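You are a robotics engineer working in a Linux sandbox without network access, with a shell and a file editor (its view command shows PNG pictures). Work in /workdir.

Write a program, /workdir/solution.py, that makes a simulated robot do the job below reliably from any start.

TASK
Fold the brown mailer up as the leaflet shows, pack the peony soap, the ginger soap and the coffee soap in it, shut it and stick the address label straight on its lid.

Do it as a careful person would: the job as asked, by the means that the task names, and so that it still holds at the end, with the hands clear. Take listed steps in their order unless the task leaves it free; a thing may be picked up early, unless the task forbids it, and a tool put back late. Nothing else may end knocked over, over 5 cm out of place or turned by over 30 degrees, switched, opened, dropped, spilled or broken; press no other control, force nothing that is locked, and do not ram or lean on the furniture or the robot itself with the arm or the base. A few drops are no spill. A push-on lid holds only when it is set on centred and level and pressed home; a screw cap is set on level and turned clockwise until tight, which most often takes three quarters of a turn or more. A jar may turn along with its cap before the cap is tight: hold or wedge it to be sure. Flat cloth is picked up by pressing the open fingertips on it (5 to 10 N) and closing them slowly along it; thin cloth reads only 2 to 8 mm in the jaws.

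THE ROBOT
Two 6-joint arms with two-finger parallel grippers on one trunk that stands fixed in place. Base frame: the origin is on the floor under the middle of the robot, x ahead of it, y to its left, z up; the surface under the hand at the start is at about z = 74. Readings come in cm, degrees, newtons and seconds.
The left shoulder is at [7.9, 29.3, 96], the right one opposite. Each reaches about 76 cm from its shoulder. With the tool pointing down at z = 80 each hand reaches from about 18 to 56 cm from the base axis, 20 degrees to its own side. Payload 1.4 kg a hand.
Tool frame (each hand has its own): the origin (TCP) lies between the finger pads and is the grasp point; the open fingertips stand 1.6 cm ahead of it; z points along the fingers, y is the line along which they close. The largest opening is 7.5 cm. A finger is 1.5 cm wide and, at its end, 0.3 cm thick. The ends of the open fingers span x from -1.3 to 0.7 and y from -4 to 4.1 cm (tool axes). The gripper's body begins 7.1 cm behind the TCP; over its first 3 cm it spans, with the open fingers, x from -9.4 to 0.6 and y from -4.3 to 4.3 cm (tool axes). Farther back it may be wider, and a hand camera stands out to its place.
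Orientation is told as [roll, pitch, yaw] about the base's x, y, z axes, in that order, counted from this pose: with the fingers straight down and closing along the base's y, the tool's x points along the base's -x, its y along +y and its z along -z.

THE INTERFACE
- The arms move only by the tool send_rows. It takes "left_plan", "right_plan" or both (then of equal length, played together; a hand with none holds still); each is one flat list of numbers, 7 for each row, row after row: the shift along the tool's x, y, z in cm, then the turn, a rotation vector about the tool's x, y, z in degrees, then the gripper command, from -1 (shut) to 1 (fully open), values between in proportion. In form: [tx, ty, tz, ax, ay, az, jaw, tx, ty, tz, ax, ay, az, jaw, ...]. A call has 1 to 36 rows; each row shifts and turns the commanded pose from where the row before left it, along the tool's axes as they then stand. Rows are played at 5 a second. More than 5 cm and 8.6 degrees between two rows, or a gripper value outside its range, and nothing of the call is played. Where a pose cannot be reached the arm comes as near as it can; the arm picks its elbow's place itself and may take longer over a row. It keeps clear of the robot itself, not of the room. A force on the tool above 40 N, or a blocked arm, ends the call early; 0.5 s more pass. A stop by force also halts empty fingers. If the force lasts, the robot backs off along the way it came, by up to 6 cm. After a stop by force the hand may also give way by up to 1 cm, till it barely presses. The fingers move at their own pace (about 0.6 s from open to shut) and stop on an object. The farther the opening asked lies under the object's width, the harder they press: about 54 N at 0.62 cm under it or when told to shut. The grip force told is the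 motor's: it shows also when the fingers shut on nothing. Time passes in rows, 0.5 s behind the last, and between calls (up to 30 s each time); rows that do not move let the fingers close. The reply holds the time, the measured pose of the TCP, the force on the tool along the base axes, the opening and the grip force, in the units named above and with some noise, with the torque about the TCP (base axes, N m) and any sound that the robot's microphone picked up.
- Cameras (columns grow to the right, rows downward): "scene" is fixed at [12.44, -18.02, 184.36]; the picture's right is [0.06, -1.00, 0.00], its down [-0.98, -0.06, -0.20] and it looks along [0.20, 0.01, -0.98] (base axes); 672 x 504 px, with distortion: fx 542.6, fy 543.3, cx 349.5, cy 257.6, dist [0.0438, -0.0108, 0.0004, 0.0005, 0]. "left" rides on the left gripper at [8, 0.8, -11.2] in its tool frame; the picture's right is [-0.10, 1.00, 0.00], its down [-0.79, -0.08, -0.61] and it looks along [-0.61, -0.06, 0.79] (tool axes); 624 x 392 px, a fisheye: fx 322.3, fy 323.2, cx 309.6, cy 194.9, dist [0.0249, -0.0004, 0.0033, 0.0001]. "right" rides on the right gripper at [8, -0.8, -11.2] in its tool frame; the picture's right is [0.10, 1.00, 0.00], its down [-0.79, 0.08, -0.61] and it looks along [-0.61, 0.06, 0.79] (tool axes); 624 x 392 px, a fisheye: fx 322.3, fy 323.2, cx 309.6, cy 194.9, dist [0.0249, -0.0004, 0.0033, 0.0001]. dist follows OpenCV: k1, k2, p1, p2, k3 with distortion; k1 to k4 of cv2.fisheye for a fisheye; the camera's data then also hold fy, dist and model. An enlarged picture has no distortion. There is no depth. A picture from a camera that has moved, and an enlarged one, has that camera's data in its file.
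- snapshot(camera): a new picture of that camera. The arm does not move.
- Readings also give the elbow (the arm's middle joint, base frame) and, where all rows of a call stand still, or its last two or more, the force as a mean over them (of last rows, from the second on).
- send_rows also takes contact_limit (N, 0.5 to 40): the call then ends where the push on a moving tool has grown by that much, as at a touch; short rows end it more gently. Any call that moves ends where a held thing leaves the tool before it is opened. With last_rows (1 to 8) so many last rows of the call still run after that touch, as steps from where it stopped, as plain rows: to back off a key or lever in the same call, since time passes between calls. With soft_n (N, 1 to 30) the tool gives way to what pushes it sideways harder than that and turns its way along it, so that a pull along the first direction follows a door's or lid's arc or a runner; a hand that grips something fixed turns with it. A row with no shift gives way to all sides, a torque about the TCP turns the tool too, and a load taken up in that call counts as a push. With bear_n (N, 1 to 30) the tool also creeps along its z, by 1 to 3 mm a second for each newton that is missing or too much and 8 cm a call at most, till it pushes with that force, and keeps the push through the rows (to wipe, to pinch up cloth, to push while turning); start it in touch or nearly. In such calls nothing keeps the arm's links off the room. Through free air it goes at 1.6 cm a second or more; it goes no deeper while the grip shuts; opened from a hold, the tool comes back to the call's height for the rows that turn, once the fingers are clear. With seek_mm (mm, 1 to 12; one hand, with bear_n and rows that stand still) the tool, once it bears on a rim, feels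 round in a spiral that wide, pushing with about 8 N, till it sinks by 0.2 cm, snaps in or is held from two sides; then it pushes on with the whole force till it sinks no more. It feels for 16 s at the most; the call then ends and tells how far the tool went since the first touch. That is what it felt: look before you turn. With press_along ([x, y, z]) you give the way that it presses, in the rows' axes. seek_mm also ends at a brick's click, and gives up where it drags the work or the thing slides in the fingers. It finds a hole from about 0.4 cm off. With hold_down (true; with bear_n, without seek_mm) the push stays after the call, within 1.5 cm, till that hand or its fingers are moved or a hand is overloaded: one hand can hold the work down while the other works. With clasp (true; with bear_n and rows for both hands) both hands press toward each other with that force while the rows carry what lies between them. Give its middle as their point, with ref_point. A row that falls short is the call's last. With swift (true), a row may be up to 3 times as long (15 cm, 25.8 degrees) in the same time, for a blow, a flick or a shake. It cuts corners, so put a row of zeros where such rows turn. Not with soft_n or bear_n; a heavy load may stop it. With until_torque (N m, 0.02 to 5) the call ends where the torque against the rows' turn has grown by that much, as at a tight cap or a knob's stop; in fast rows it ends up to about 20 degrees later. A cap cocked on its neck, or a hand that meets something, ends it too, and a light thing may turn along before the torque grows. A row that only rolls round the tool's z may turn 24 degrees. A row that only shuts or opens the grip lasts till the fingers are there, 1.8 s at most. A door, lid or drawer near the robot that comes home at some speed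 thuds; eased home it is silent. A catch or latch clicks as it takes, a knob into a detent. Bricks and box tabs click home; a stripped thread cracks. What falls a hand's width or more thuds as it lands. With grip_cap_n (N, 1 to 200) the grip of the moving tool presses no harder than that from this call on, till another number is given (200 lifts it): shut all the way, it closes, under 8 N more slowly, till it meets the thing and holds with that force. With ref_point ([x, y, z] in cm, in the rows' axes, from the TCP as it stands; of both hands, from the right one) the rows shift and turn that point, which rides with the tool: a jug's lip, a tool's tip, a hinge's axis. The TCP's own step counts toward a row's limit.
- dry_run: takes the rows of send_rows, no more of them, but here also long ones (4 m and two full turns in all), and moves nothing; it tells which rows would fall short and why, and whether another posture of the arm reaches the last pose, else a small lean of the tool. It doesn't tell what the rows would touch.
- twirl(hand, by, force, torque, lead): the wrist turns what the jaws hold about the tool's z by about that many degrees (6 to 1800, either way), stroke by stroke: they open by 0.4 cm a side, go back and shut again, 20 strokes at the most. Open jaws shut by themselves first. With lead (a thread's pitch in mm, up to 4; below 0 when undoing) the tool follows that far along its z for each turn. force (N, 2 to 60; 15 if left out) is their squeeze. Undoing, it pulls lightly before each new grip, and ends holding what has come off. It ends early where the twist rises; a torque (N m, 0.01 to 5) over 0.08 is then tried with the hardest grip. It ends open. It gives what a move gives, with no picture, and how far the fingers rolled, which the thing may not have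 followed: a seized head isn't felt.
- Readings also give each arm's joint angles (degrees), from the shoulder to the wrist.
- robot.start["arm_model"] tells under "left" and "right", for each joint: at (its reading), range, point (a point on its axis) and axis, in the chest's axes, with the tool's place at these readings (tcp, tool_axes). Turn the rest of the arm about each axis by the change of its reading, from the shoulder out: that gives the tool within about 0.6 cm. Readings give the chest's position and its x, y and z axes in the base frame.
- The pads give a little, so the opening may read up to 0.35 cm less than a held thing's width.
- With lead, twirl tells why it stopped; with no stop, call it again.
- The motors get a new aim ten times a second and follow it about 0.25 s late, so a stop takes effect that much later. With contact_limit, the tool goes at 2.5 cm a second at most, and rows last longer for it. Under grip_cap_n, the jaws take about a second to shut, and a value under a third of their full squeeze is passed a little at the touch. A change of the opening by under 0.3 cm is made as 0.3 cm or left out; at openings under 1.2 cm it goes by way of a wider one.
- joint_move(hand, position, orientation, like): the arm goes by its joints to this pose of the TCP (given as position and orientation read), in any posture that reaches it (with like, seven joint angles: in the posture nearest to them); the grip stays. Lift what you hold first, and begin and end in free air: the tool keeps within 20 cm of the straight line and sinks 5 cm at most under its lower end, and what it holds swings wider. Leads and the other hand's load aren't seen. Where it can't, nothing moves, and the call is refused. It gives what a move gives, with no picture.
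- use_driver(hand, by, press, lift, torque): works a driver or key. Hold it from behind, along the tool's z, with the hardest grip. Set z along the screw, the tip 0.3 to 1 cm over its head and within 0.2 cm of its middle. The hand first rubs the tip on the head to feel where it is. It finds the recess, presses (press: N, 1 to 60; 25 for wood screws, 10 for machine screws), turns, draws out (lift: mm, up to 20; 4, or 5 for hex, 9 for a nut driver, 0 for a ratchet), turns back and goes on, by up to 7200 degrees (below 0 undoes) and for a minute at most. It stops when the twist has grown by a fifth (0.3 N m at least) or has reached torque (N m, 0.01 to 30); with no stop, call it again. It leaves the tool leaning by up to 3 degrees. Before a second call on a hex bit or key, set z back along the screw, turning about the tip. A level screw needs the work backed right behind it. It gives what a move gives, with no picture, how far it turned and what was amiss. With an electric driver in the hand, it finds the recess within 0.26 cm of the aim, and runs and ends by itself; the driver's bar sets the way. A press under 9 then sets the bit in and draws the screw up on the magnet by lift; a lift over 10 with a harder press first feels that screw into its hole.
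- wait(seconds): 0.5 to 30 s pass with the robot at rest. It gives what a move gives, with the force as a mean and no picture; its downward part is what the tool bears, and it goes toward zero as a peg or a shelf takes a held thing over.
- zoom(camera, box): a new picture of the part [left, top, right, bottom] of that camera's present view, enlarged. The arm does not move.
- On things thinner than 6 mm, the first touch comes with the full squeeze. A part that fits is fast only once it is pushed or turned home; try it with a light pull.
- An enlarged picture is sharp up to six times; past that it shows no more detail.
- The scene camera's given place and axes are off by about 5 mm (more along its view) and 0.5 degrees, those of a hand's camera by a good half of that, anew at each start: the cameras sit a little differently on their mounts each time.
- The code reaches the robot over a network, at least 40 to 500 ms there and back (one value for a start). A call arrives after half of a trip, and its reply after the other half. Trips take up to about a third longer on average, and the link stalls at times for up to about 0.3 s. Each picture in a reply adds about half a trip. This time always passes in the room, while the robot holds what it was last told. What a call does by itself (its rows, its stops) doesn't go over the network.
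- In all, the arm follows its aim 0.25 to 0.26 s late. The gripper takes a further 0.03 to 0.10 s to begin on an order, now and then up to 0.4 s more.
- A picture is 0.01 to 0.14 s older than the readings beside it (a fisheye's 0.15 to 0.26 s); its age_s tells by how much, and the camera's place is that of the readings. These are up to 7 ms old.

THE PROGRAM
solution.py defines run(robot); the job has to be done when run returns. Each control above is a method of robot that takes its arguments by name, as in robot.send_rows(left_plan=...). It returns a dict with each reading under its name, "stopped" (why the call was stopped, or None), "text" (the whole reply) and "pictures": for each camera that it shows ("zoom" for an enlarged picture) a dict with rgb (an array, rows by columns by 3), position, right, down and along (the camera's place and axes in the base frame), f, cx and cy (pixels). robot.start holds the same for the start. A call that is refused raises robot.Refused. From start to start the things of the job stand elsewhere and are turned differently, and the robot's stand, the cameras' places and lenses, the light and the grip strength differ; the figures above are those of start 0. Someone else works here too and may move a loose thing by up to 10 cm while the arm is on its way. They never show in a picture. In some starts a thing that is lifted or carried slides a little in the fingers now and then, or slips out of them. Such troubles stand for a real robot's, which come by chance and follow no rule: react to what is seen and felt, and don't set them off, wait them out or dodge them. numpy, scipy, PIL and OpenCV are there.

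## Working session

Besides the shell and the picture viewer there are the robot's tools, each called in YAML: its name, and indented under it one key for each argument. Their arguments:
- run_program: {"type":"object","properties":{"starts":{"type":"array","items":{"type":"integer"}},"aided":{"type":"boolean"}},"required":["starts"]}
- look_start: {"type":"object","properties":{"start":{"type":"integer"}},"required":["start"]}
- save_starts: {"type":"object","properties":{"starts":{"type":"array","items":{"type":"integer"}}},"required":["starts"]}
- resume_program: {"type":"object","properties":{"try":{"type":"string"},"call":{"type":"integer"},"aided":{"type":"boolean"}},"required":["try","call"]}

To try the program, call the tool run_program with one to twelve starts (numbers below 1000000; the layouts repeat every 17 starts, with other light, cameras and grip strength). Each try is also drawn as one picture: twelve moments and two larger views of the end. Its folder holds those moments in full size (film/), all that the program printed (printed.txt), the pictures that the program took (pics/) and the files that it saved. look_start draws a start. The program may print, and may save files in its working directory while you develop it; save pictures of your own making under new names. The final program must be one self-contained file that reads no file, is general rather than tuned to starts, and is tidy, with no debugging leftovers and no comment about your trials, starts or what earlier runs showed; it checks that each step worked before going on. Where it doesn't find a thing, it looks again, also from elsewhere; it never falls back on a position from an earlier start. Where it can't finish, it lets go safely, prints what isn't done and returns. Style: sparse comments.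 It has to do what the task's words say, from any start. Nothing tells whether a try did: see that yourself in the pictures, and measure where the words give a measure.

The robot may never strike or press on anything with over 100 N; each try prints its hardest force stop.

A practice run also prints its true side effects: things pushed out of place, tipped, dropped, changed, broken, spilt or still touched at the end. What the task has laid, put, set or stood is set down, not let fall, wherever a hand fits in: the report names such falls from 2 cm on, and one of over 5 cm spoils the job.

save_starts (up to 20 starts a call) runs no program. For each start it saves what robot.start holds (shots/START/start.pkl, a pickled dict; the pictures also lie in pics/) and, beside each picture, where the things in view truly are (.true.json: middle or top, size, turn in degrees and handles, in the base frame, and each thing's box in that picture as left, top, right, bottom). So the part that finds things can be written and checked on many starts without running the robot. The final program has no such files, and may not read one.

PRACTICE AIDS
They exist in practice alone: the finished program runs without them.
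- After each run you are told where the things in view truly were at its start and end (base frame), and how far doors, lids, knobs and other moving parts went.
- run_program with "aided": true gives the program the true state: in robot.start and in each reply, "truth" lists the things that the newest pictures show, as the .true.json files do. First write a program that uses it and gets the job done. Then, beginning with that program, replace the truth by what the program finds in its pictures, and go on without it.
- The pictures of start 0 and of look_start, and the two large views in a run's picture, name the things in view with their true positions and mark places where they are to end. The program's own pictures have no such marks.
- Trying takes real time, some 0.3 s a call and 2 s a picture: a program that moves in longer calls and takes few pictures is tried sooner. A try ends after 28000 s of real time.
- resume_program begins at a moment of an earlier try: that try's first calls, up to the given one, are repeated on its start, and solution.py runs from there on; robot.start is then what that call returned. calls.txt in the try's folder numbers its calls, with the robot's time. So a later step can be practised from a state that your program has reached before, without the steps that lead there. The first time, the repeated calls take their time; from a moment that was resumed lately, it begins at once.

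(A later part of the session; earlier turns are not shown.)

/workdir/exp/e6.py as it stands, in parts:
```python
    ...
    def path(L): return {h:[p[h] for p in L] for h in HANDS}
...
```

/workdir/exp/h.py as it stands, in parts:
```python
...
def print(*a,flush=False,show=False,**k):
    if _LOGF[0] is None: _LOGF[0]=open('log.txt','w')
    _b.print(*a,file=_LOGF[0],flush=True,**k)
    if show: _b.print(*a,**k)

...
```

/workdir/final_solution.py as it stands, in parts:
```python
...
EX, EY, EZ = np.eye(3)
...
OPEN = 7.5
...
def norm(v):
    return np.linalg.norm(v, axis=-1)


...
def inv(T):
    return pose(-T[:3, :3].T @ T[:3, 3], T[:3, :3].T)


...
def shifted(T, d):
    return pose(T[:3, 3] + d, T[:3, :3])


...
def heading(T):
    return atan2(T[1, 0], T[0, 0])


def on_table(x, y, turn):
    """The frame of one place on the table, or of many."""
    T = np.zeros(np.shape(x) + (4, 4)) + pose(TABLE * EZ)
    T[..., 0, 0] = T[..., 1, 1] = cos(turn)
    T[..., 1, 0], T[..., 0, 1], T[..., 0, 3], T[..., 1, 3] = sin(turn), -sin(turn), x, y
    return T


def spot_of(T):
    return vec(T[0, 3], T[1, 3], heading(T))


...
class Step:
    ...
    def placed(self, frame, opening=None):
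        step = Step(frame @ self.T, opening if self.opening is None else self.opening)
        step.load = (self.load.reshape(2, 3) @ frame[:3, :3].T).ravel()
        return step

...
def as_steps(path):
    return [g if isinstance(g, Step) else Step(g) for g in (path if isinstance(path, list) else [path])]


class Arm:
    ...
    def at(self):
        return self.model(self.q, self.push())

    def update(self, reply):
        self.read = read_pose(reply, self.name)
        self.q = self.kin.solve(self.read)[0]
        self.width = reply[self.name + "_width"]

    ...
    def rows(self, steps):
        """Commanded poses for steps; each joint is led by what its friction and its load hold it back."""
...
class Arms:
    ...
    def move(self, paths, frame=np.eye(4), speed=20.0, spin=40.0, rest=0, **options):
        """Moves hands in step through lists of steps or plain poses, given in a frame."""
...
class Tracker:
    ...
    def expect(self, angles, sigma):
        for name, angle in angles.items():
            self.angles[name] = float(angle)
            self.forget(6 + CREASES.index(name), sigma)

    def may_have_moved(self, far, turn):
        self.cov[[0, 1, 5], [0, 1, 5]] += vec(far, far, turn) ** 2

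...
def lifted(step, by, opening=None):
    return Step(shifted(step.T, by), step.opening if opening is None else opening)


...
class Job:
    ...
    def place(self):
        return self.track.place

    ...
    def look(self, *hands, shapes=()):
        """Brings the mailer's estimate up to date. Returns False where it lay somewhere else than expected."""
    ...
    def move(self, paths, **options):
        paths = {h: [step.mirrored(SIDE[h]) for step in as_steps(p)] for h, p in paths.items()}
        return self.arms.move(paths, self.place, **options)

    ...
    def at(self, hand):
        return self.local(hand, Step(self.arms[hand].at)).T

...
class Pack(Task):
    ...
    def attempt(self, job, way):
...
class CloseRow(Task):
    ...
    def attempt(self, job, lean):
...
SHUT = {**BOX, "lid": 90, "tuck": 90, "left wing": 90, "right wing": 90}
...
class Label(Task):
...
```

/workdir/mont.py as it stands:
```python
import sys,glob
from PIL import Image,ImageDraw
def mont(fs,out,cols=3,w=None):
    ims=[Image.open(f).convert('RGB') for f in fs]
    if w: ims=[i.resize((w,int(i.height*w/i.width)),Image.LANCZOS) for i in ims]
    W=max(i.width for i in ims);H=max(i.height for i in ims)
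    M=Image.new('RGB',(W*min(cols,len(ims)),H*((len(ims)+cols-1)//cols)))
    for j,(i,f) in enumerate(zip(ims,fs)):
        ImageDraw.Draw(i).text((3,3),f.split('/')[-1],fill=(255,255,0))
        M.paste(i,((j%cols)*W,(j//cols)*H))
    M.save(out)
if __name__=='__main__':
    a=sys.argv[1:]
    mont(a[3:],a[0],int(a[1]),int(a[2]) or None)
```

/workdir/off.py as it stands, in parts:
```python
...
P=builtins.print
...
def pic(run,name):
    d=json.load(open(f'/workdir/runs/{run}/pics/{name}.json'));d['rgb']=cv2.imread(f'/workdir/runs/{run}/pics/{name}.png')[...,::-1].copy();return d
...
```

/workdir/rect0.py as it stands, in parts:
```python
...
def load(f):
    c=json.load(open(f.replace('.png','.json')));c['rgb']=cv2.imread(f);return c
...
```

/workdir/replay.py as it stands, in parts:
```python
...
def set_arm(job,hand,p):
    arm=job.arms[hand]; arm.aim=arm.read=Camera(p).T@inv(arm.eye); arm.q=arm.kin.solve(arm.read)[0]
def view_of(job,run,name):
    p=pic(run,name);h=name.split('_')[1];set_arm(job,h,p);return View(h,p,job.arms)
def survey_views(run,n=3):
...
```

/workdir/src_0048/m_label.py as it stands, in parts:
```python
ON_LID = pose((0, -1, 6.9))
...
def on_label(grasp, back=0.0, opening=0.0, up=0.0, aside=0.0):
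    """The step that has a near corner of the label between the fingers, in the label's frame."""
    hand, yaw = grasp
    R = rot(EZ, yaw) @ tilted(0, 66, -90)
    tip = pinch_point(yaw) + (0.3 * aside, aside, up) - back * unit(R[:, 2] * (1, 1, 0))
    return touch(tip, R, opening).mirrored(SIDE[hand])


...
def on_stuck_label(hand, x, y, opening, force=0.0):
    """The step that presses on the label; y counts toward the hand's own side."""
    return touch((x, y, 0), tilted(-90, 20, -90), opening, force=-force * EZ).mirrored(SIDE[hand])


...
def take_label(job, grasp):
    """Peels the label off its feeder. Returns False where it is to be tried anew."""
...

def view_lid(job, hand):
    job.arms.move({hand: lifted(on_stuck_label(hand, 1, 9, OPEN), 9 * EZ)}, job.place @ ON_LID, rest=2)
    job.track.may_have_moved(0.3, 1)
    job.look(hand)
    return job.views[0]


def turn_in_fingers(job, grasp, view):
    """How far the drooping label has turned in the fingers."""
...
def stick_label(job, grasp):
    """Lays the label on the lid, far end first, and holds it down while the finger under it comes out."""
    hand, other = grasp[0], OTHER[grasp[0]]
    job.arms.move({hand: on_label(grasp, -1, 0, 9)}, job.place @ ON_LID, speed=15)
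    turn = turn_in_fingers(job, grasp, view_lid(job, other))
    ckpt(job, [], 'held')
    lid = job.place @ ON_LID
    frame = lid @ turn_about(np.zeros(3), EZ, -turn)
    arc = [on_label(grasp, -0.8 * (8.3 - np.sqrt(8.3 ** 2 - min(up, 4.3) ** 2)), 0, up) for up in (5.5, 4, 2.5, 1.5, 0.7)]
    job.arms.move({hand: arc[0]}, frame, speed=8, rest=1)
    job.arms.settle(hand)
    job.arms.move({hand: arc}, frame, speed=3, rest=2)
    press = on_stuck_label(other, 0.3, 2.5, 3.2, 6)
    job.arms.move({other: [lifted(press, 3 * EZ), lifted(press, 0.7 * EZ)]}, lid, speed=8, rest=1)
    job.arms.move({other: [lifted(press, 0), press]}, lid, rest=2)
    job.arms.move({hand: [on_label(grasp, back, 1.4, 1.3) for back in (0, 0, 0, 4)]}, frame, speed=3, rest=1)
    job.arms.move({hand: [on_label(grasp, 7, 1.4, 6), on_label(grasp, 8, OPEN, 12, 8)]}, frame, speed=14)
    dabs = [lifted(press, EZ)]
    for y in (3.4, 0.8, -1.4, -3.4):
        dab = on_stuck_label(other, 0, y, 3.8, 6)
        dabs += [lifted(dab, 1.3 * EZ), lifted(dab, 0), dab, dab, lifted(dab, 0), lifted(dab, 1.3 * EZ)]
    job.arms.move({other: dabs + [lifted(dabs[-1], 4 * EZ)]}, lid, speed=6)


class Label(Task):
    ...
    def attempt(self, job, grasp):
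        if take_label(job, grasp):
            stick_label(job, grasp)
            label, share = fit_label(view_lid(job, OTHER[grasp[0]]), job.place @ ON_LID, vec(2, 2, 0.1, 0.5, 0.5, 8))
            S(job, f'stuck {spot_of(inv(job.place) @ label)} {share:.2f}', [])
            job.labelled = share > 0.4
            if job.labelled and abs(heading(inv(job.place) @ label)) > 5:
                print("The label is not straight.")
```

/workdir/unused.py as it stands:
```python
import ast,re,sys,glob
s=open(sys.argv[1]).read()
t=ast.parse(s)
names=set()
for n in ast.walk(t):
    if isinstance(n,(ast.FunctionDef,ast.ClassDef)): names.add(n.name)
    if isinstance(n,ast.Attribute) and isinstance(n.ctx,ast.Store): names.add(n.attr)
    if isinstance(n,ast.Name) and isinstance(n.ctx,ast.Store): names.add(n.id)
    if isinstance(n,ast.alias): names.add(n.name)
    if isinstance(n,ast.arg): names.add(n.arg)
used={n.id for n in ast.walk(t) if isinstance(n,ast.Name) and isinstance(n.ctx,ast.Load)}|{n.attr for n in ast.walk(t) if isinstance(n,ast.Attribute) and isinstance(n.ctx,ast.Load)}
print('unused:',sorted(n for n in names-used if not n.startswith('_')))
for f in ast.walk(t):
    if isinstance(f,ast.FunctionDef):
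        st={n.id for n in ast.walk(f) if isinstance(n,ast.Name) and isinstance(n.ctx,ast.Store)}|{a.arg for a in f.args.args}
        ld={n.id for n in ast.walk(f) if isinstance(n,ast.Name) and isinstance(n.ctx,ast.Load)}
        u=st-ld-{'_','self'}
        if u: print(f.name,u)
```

View /tmp/m.png

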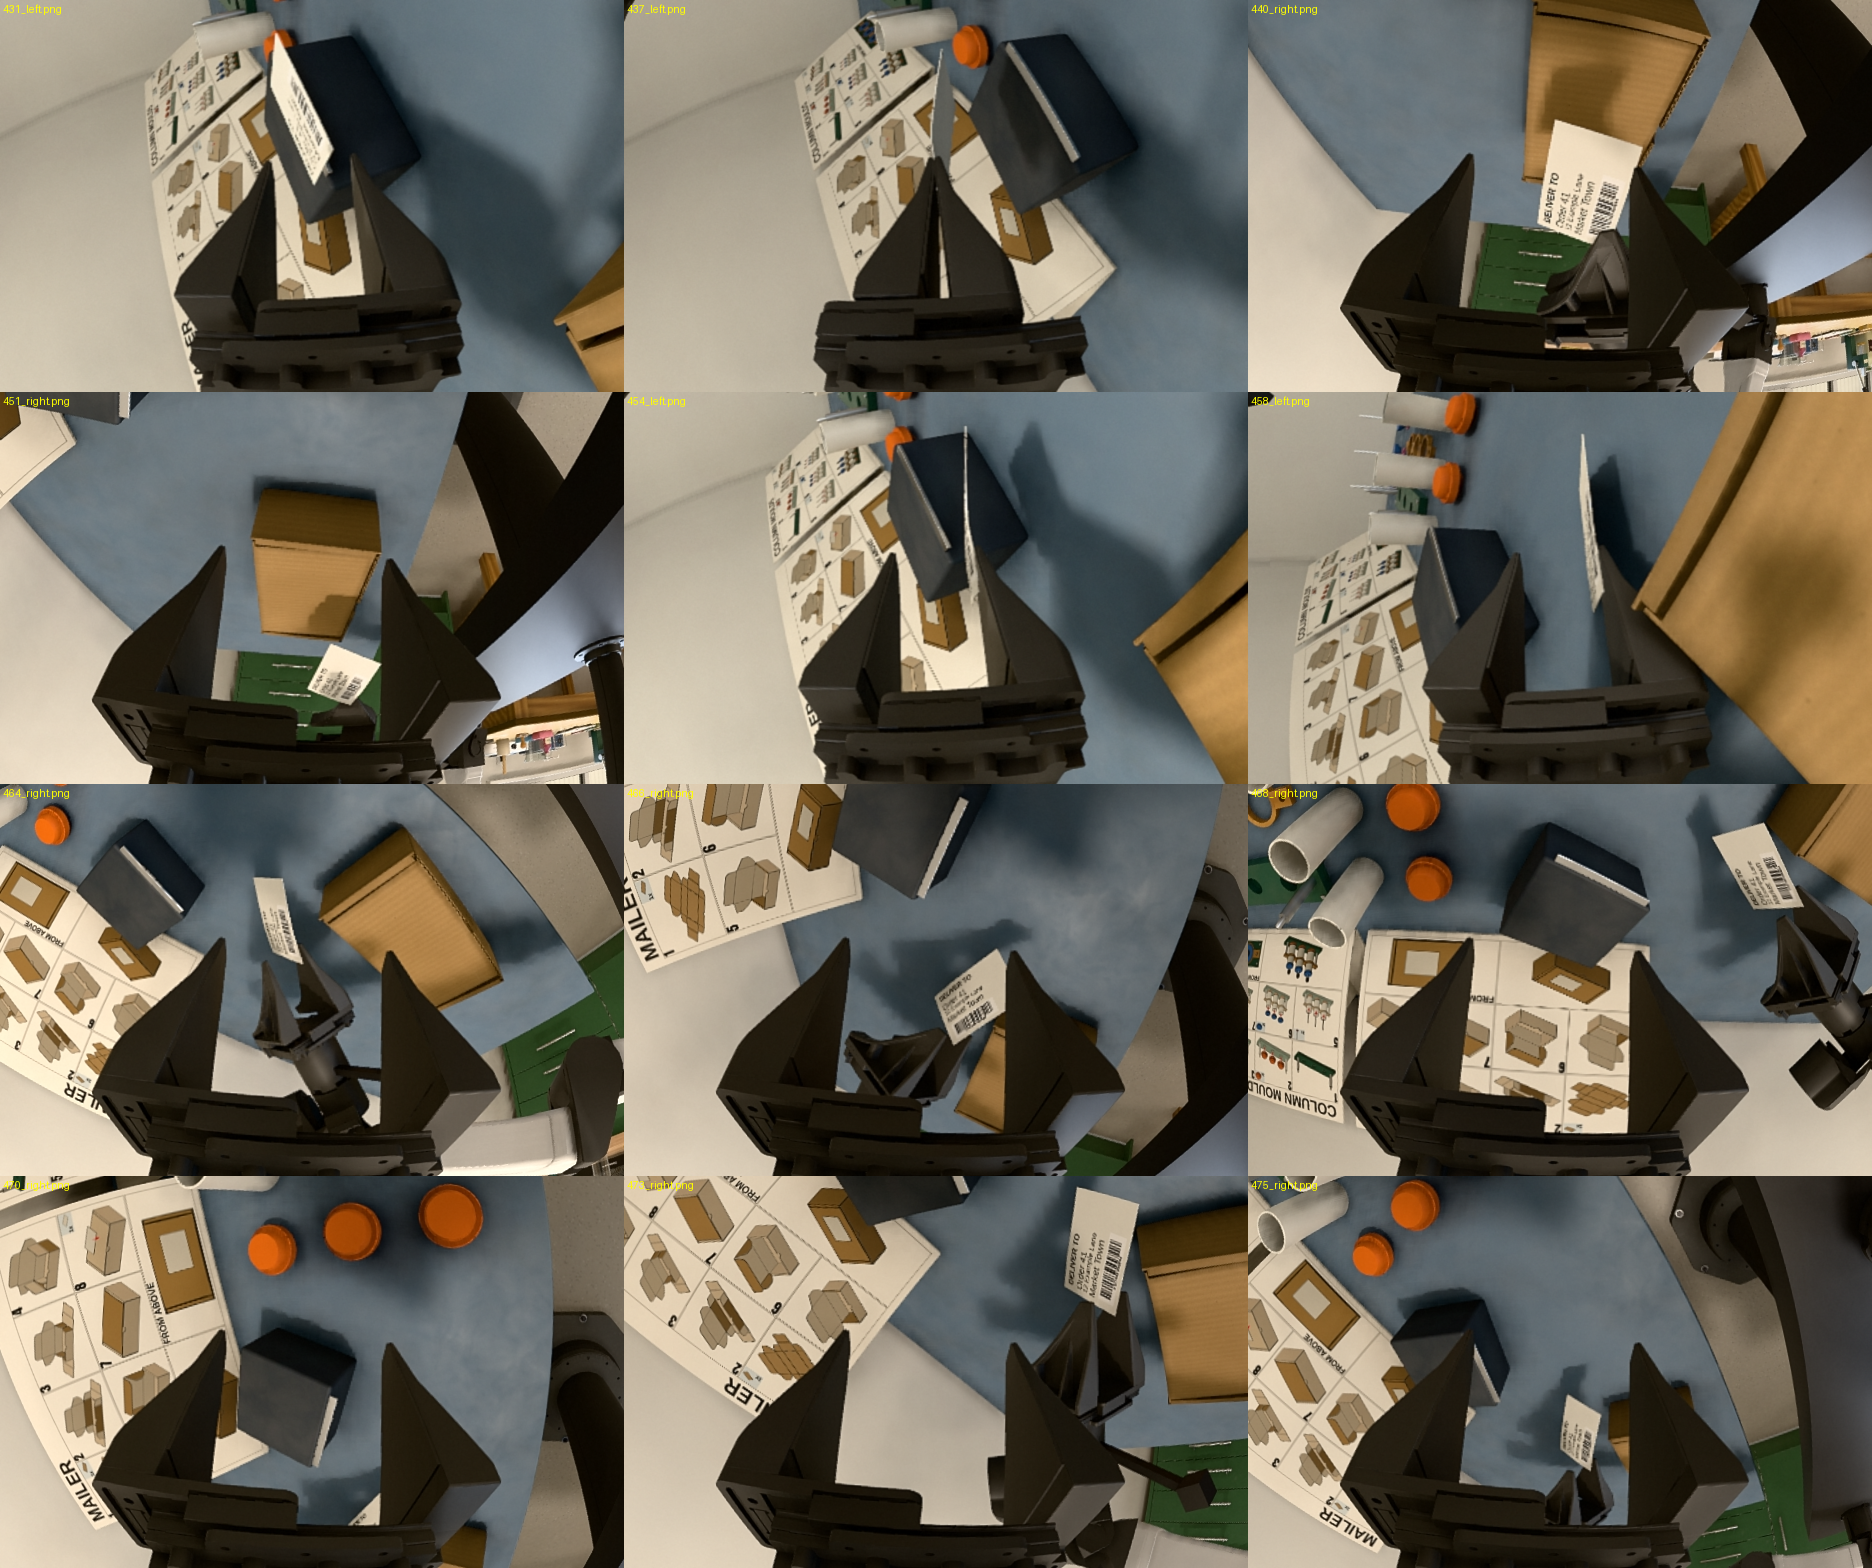

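View /workdir/runs/104_start86/film.png

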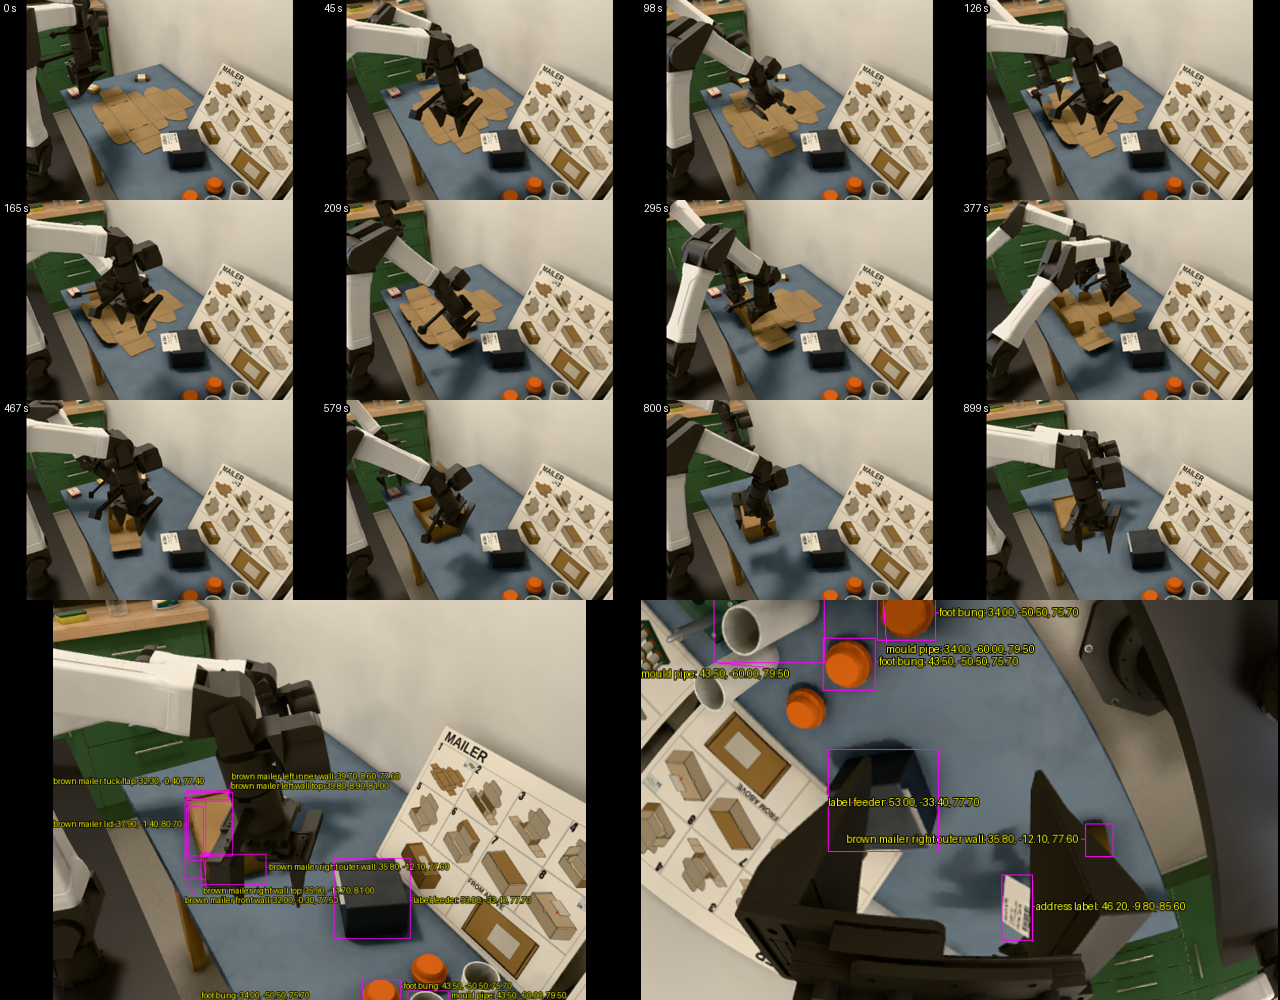

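```bash
cd /workdir; python3 - <<'E'
import json,glob
for s in (86,85,91,92,88,106,90,87,116,133):
    fs=sorted(glob.glob(f'runs/104_start{s}/pics/*_right.json'))
    if s==86: fs=[f for f in fs if int(f.split('/')[-1][:3])<=451]
    print(s,[(f.split('/')[-1][:3],[round(x,1) for x in json.load(open(f))['position']]) for f in fs[-3:]])
E
python3 mont.py /tmp/m.png 4 480 runs/104_start86/pics/{440,451}_right.png $(for s in 85 91 92 88 106 90 87 116 133; do ls runs/104_start$s/pics/*_right.png | tail -2; done); grep -n "def fit_best" -A32 src/e_track.py; grep -n "def mailer_scores" -A32 src/*.py | cut -d- -f3-; cat replay.py | head -60
```

```text
86 [('425', [37.7, -30.8, 97.8]), ('440', [40.2, -23.1, 100.5]), ('451', [36.1, -35.4, 99.4])]
85 [('462', [40.6, -27.8, 99.4]), ('479', [39.8, -20.0, 99.4]), ('491', [39.3, -20.8, 99.5])]
91 [('451', [23.8, -23.6, 93.7]), ('465', [39.5, -21.2, 99.3]), ('476', [39.6, -22.3, 99.4])]
92 [('463', [39.9, -29.8, 99.4]), ('478', [38.6, -22.8, 99.3]), ('488', [38.5, -23.3, 99.6])]
88 [('489', [40.2, -24.5, 99.2]), ('503', [39.2, -17.9, 99.4]), ('515', [39.2, -18.8, 99.6])]
106 [('423', [38.9, -24.2, 99.0]), ('439', [38.6, -17.0, 99.3]), ('450', [38.7, -17.6, 99.4])]
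90 [('526', [40.8, -23.6, 98.5]), ('542', [39.2, -17.1, 98.8]), ('555', [39.6, -17.8, 98.9])]
87 [('524', [38.5, -21.7, 99.6]), ('543', [35.5, -15.1, 99.5]), ('553', [35.7, -15.6, 99.6])]
116 [('541', [29.4, -16.8, 93.8]), ('555', [45.2, -13.3, 99.6]), ('567', [45.4, -13.7, 100.1])]
133 [('527', [29.6, -16.6, 94.1]), ('542', [45.2, -13.0, 99.5]), ('552', [44.8, -13.7, 99.0])]
270:    def fit_best(self, views, shapes, trials):
271-        """Fits on the first assumption or, where that goes badly, on the best one.
272-
273-        An assumption is a place of the mailer, how far off that may be, the arms in doubt and a handicap.
274-        """
275-        before, fits = self.kept(), []
276-        for place, moved, doubted, handicap in trials:
277-            self.restore(before)
278-            self.place = place
279-            self.may_have_moved(*moved)
280-            for hand in doubted:
281-                self.doubt(hand)
282-            fits.append((self.fit(views, shapes) - handicap, self.kept()))
283-            if fits[0][0] > 0.6:
284-                return
285-        self.restore(max(fits, key=lambda fit: fit[0])[1])
286-        for view in views:
287-            view.camera.T = self.camera_pose(view)[0]
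288-
289-    def align(self, views, poses, prior, ignored=np.zeros(len(NAMES), bool)):
290-        y, stiff = np.zeros(len(prior)), np.linalg.inv(prior)
291-        for trust in (1, 0.8, 0.6, 0.4, 0.25, 0.12, 0.05, 0, 0):
292-            place = nudged(self.place, y[self.PLACE])
293-            angles = {name: self.angles[name] + x for name, x in zip(CREASES, y[self.ANGLES])}
294-            rows = []
295-            for k, (view, T) in enumerate(zip(views, poses)):
296-                own = slice(self.OWN + 6 * k, self.OWN + 6 * k + 6)
297-                view.camera.T = nudged(T, y[own])
298-                uv, normal, slopes, against_card, index = visible_edges(view.camera, place, angles)
299-                if not len(uv):
300-                    continue
301-                J = np.zeros((len(uv), len(y)))
302-                J[:, :self.OWN], J[:, own] = slopes[:, :self.OWN], slopes[:, self.OWN:]
src/f_find.py:24:def mailer_scores(views, place, angles, where):
    """How well the pictures show card inside the mailer's outline and none outside, for each spot."""
    frames = np.array(list(fold(angles).values()))
    inner, outer = edge_points(angles, -1.3), edge_points(angles, 1.5)
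    score = 0
    for view in views:
        eye = apply(inv(place), view.camera.T[:3, 3])
        rim = np.flatnonzero(np.isinf(hits(frames, eye, outer).min(axis=1)))[::3]
        if len(rim):
            card = signed(np.minimum(view.warm - 0.09, 0.45 - view.warm) / 0.08)
            inside, outside = shares(view, card, where, inner[rim], outer[rim])
            score = score + (inside - outside) / 2
    return score


def find_mailer(views, angles):
    """Where the mailer lies, and how well the pictures bear that out."""
    where = spots((24, 62, 2.5), (-20, 32, 2.5), (-180, 174, 6))
    for far, step, turn in ((2, 1, 6), (1, 0.5, 2), (0, 1, 0)):
        scores = mailer_scores(views, on_table(40, 0, 0), angles, where)
        where = spots_round(where[np.argmax(scores)], far, step, turn, 2 * step)
    return where[0], scores.max()


def fit_soap(view, image, spot):
    """Refines a soap's spot by its silhouette, whose size tells how far off it is. Returns the spot, its height and the fit."""
    corners, height = box_corners(*[(-x / 2, x / 2) for x in SOAP[:2]], (0, SOAP[2])), 0.0
    for far, turn in ((1.5, 15), (1.0, 8), (0.6, 6), (0.24, 2.4)):
        eye = apply(inv(on_table(*spot)), view.camera.T[:3, 3]) - height * EZ
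        shadow = eye + (corners - eye) * eye[2] / (eye[2] - corners[:, 2:])
        a, b, n = sides_of(cv2.convexHull(np.float32(shadow[:, :2]))[:, 0])
        rim = [(p + s * unit(q - p), m) for p, q, m in zip(a, b, n) for s in np.arange(0.3, norm(q - p), 0.6)]
        points, normals = np.pad(np.swapaxes(rim, 0, 1), ((0, 0), (0, 0), (0, 1)))
from off import *
import sys,os
def names(run): return [os.path.basename(f)[:-4] for f in sorted(glob.glob(f'/workdir/runs/{run}/pics/*.png'))][3:]
def set_arm(job,hand,p):
    arm=job.arms[hand]; arm.aim=arm.read=Camera(p).T@inv(arm.eye); arm.q=arm.kin.solve(arm.read)[0]
def view_of(job,run,name):
    p=pic(run,name);h=name.split('_')[1];set_arm(job,h,p);return View(h,p,job.arms)
def survey_views(run,n=3):
    s=int(run.split('start')[1]);job=Job(FakeRobot(s));N=names(run);views=[]
    for k in range(n):
        ps=[pic(run,x) for x in N[2*k:2*k+2]]
        for h,p in zip(HANDS,ps): set_arm(job,h,p)
        views+=[View(h,p,job.arms) for h,p in zip(HANDS,ps)]
    spot,score=find_mailer(views[:6],{})
    job.track.place=on_table(*spot)
    for hand in HANDS: job.track.fit_mount(hand,[v for v in views[:6] if v.source==hand])
    job.track.fit(views[:6])
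    for v in views[6:]: pass
    return job,views,score
if __name__=='__main__':
    run=sys.argv[1];job,views,score=survey_views(run,6)
    P(score,spot_of(job.place))
    for v in views:
        if v.source=='left': P({k:(round(f,2),s.round(1)) for k,(f,s) in find_soaps(v,v.without(job.place,job.angles),SOAP_SPOTS).items()})
        else:
            spot,sc=find_label(v,LABEL_SPOTS);T,fit=sight_label(v,LABEL_SPOTS);P('   label',spot,round(sc,2),spot_of(T),round(fit,2))
    ims=[]
    for v in views[1:8:2]:
        white, dark = signed((v.glare + 0.25) / 0.7), signed(np.minimum(-v.glare / 0.4, (0.13 - v.warm) / 0.08))
        ims.append(np.hstack([v.camera.rgb]+[np.uint8(np.dstack([127+127*x]*3)) for x in (white,dark)]))
    cv2.imwrite('/tmp/a.png',cv2.resize(np.vstack(ims),None,fx=.7,fy=.7)[...,::-1])
```

View /tmp/m.png

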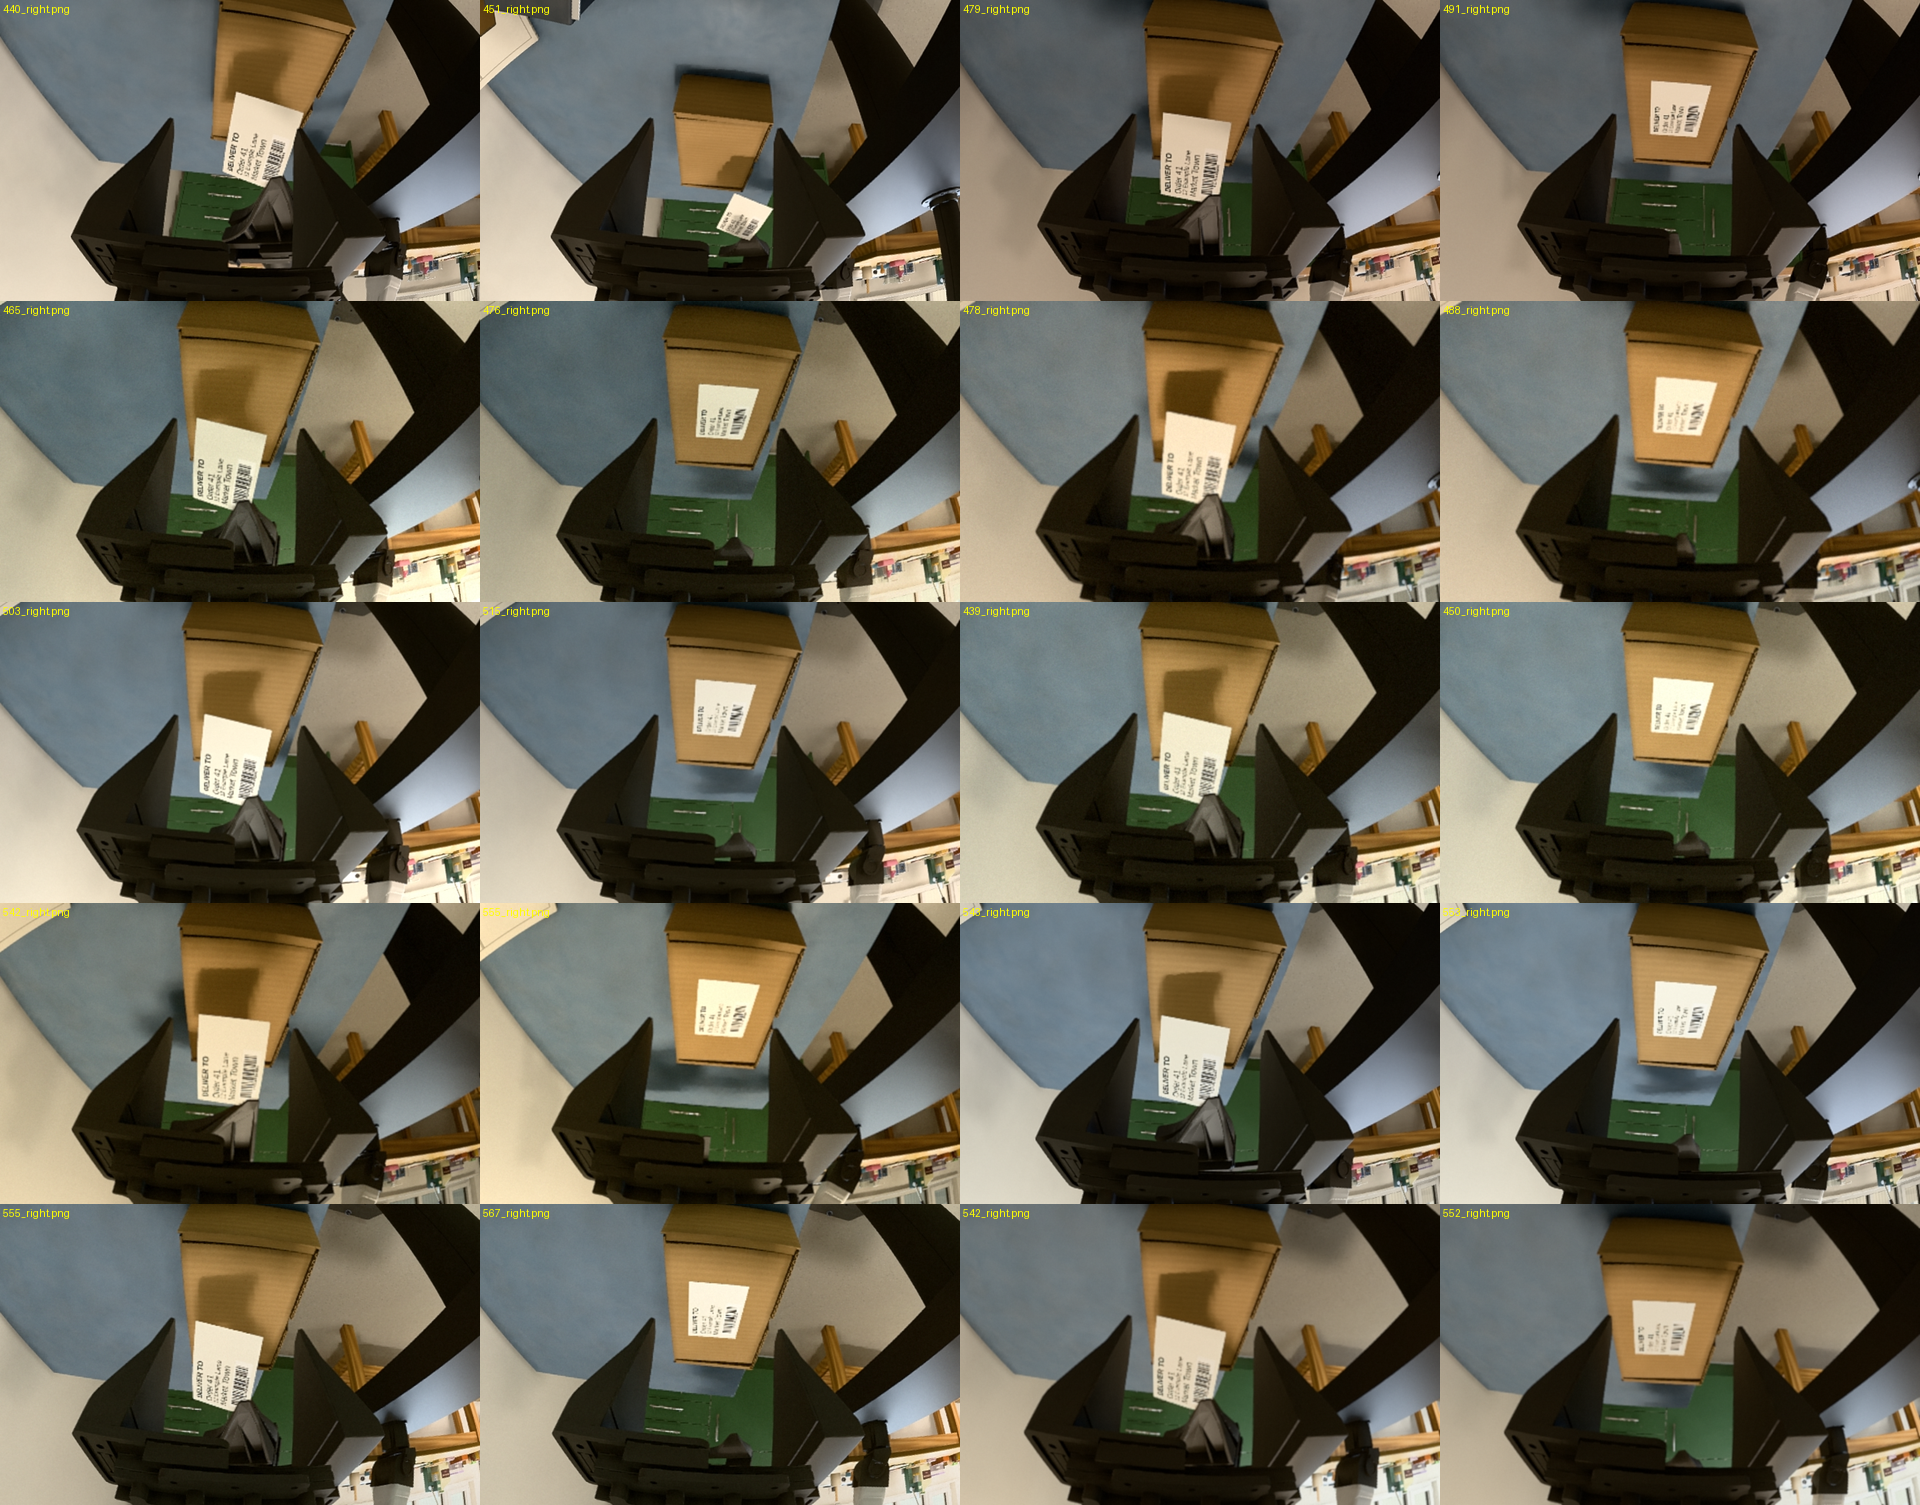

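save_starts:
  starts: [86]

```text
shots/86: start.pkl, pics/000_scene.true.json, pics/000_right.true.json, pics/000_left.true.json
```

```bash
cd /workdir; python3 - <<'E'
p='src/m_label.py'
s=open(p).read()
def rep(a,b):
    global s
    assert s.count(a)==1,a
    s=s.replace(a,b)
rep('''def view_lid(job, hand):
    job.arms.move({hand: lifted(on_stuck_label(hand, 1, 9, OPEN), 9 * EZ)}, job.place @ ON_LID, rest=2)
    job.track.may_have_moved(0.3, 1)
    job.look(hand)
    return job.views[0]
''','''def view_lid(job, hand, along=()):
    """Looks at the lid. Where the box lay somewhere else, the hands follow it and it is looked at anew."""
    steps = {hand: lifted(on_stuck_label(hand, 1, 9, OPEN), 9 * EZ)}
    for _ in range(4):
        before = job.place
        job.arms.move(steps, before @ ON_LID, rest=2)
        job.track.may_have_moved(0.3, 1)
        job.look(hand)
        if norm(job.place[:3, 3] - before[:3, 3]) < 2:
            break
        steps.update(along)
    return job.views[0]
''')
rep('''    job.arms.move({hand: on_label(grasp, -1, 0, 9)}, job.place @ ON_LID, speed=15)
    turn = turn_in_fingers(job, grasp, view_lid(job, other))
''','''    ready = {hand: on_label(grasp, -1, 0, 9)}
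    job.arms.move(ready, job.place @ ON_LID, speed=15)
    turn = turn_in_fingers(job, grasp, view_lid(job, other, ready))
''')
rep('''        if take_label(job, grasp):
            stick_label(job, grasp)
''','''        if not take_label(job, grasp):
            return
        # A label that didn't take stays on the finger, and is laid down again.
        for _ in range(3):
            stick_label(job, grasp)
''')
rep('''            if job.labelled and abs(heading(inv(job.place) @ label)) > 5:
                print("The label is not straight.")
''','''            if job.labelled:
                if abs(heading(inv(job.place) @ label)) > 5:
                    print("The label is not straight.")
                return
''')
open(p,'w').write(s)
E
python3 final.py; cat off.py; grep -n "^SHUT\|^BOX" src/*.py
```

```text
2804 lines; longest 130
import glob,pickle
for _f in sorted(glob.glob('/workdir/src/[a-y]_*.py'))+['/workdir/dev.py']: exec(compile(open(_f).read(),_f,'exec'))
class FakeRobot:
    def __init__(s,i): s.start=pickle.load(open(f'/workdir/shots/{i}/start.pkl','rb'))
import builtins,json
P=builtins.print
def job_at(run,n):
    ck=max([f for f in glob.glob(f'/workdir/runs/{run}/ck_*.pkl') if int(f.split('_')[-1][:-4])<=n],key=lambda f:int(f.split('_')[-1][:-4]))
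    J=Job.__new__(Job);J.__dict__.update(load(ck)[0]);return J
def pic(run,name):
    d=json.load(open(f'/workdir/runs/{run}/pics/{name}.json'));d['rgb']=cv2.imread(f'/workdir/runs/{run}/pics/{name}.png')[...,::-1].copy();return d
import off as _o
_o.S=S=lambda *a,**k:None
_o.ckpt=ckpt=lambda *a,**k:None
src/j_soap.py:289:BOX = {"front": 90, "back": 90}
src/j_soap.py:290:BOX.update({hand + part: 90 for hand in HANDS for part in (" outer", " top", " inner", " front ear", " back ear")})
src/l_shut.py:4:SHUT = {**BOX, "lid": 90, "tuck": 90, "left wing": 90, "right wing": 90}
```

```bash
cd /workdir; cat > /tmp/e.py <<'E'
import sys;sys.path.insert(0,'/workdir')
from replay import *
import off
run='104_start86'
job,views,score=survey_views(run,3)
job.track.expect(SHUT,0.5)
N=names(run)
def implied(name):
    set_arm(job,'right',pic(run,name))
    return on_table(*spot_of(job.arms['right'].at@inv(ON_LID@lifted(on_stuck_label('right',1,9,OPEN),9*EZ).T@np.eye(4)) if 0 else job.arms['right'].at@inv(ON_LID@lifted(on_stuck_label('right',1,9,OPEN),9*EZ).T)))
set_arm(job,'left',pic(run,'437_left'))
for name in ('440_right','451_right'):
    job.track.place=implied(name)
    job.picture=lambda h:view_of(job,run,name)
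    b=spot_of(job.place)
    job.track.may_have_moved(0.3,1)
    P(name,b,job.look('right'),spot_of(job.place))
# mock run of the branches
calls=[]
job.arms.move=lambda p,*a,**k:calls.append(sorted(p)) or job.arms[sorted(p)[0]].rows([s.placed(a[0] if a else np.eye(4),1.) for s in as_steps(p[sorted(p)[0]])])
job.arms.settle=lambda *a,**k:None
seq=iter([12,-9,0.5]+[0.3]*20)
def look(h):
    job.track.place=shifted(job.place,next(seq)*EY);job.views=[view_of(job,run,'451_right')];calls.append('look');return True
job.look=look
off.take_label=lambda *a:True
Label().attempt(job,('left',32));P(job.labelled,calls)
E
timeout 100 python3 /tmp/e.py; python3 unused.py final_solution.py | head -1
```

```text
440_right [41.519  0.6   -3.913] False [ 37.571 -10.882  -5.559]
451_right [ 37.848 -12.781  -5.891] False [38.088 -1.66  -5.428]
unused: ['numpy', 'run']
Traceback (most recent call last):
  File "/tmp/e.py", line 27, in <module>
    Label().attempt(job,('left',32));P(job.labelled,calls)
    ~~~~~~~~~~~~~~~^^^^^^^^^^^^^^^^^
  File "/workdir/src/m_label.py", line 162, in attempt
    stick_label(job, grasp)
    ~~~~~~~~~~~^^^^^^^^^^^^
  File "/workdir/src/m_label.py", line 114, in stick_label
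    turn = turn_in_fingers(job, grasp, view_lid(job, other, ready))
  File "/workdir/src/m_label.py", line 105, in turn_in_fingers
    S(job, f'in fingers {turn:.1f} {share:.2f} {truth_of(tru(job)).get("address label")}', [])
                                                         ^^^
NameError: name 'tru' is not defined. Did you mean: 'True'?
```

```bash
cd /workdir; sed -i 's/^off.take_label=/off.tru=lambda j:{}\noff.take_label=/' /tmp/e.py; timeout 100 python3 /tmp/e.py && cp final_solution.py solution.py && mkdir -p src_0130 && cp src/*.py final_solution.py src_0130/; diff src_0048/final_solution.py solution.py
```

```text
440_right [41.519  0.6   -3.913] False [ 37.571 -10.882  -5.559]
451_right [ 37.848 -12.781  -5.891] False [38.088 -1.66  -5.428]
False [['left'], ['right'], 'look', ['left', 'right'], 'look', ['left', 'right'], 'look', ['left'], ['left'], ['right'], ['right'], ['left'], ['left'], ['right'], ['right'], 'look', ['left'], ['right'], 'look', ['left'], ['left'], ['right'], ['right'], ['left'], ['left'], ['right'], ['right'], 'look', ['left'], ['right'], 'look', ['left'], ['left'], ['right'], ['right'], ['left'], ['left'], ['right'], ['right'], 'look']
2645,2648c2645,2655
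< def view_lid(job, hand):
<     job.arms.move({hand: lifted(on_stuck_label(hand, 1, 9, OPEN), 9 * EZ)}, job.place @ ON_LID, rest=2)
<     job.track.may_have_moved(0.3, 1)
<     job.look(hand)
---
> def view_lid(job, hand, along=()):
>     """Looks at the lid. Where the box lay somewhere else, the hands follow it and it is looked at anew."""
>     steps = {hand: lifted(on_stuck_label(hand, 1, 9, OPEN), 9 * EZ)}
>     for _ in range(4):
>         before = job.place
>         job.arms.move(steps, before @ ON_LID, rest=2)
>         job.track.may_have_moved(0.3, 1)
>         job.look(hand)
>         if norm(job.place[:3, 3] - before[:3, 3]) < 2:
>             break
>         steps.update(along)
2668,2669c2675,2677
<     job.arms.move({hand: on_label(grasp, -1, 0, 9)}, job.place @ ON_LID, speed=15)
<     turn = turn_in_fingers(job, grasp, view_lid(job, other))
---
>     ready = {hand: on_label(grasp, -1, 0, 9)}
>     job.arms.move(ready, job.place @ ON_LID, speed=15)
>     turn = turn_in_fingers(job, grasp, view_lid(job, other, ready))
2712c2720,2723
<         if take_label(job, grasp):
---
>         if not take_label(job, grasp):
>             return
>         # A label that didn't take stays on the finger, and is laid down again.
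>         for _ in range(3):
2716,2717c2727,2730
<             if job.labelled and abs(heading(inv(job.place) @ label)) > 5:
<                 print("The label is not straight.")
---
>             if job.labelled:
>                 if abs(heading(inv(job.place) @ label)) > 5:
>                     print("The label is not straight.")
>                 return
```

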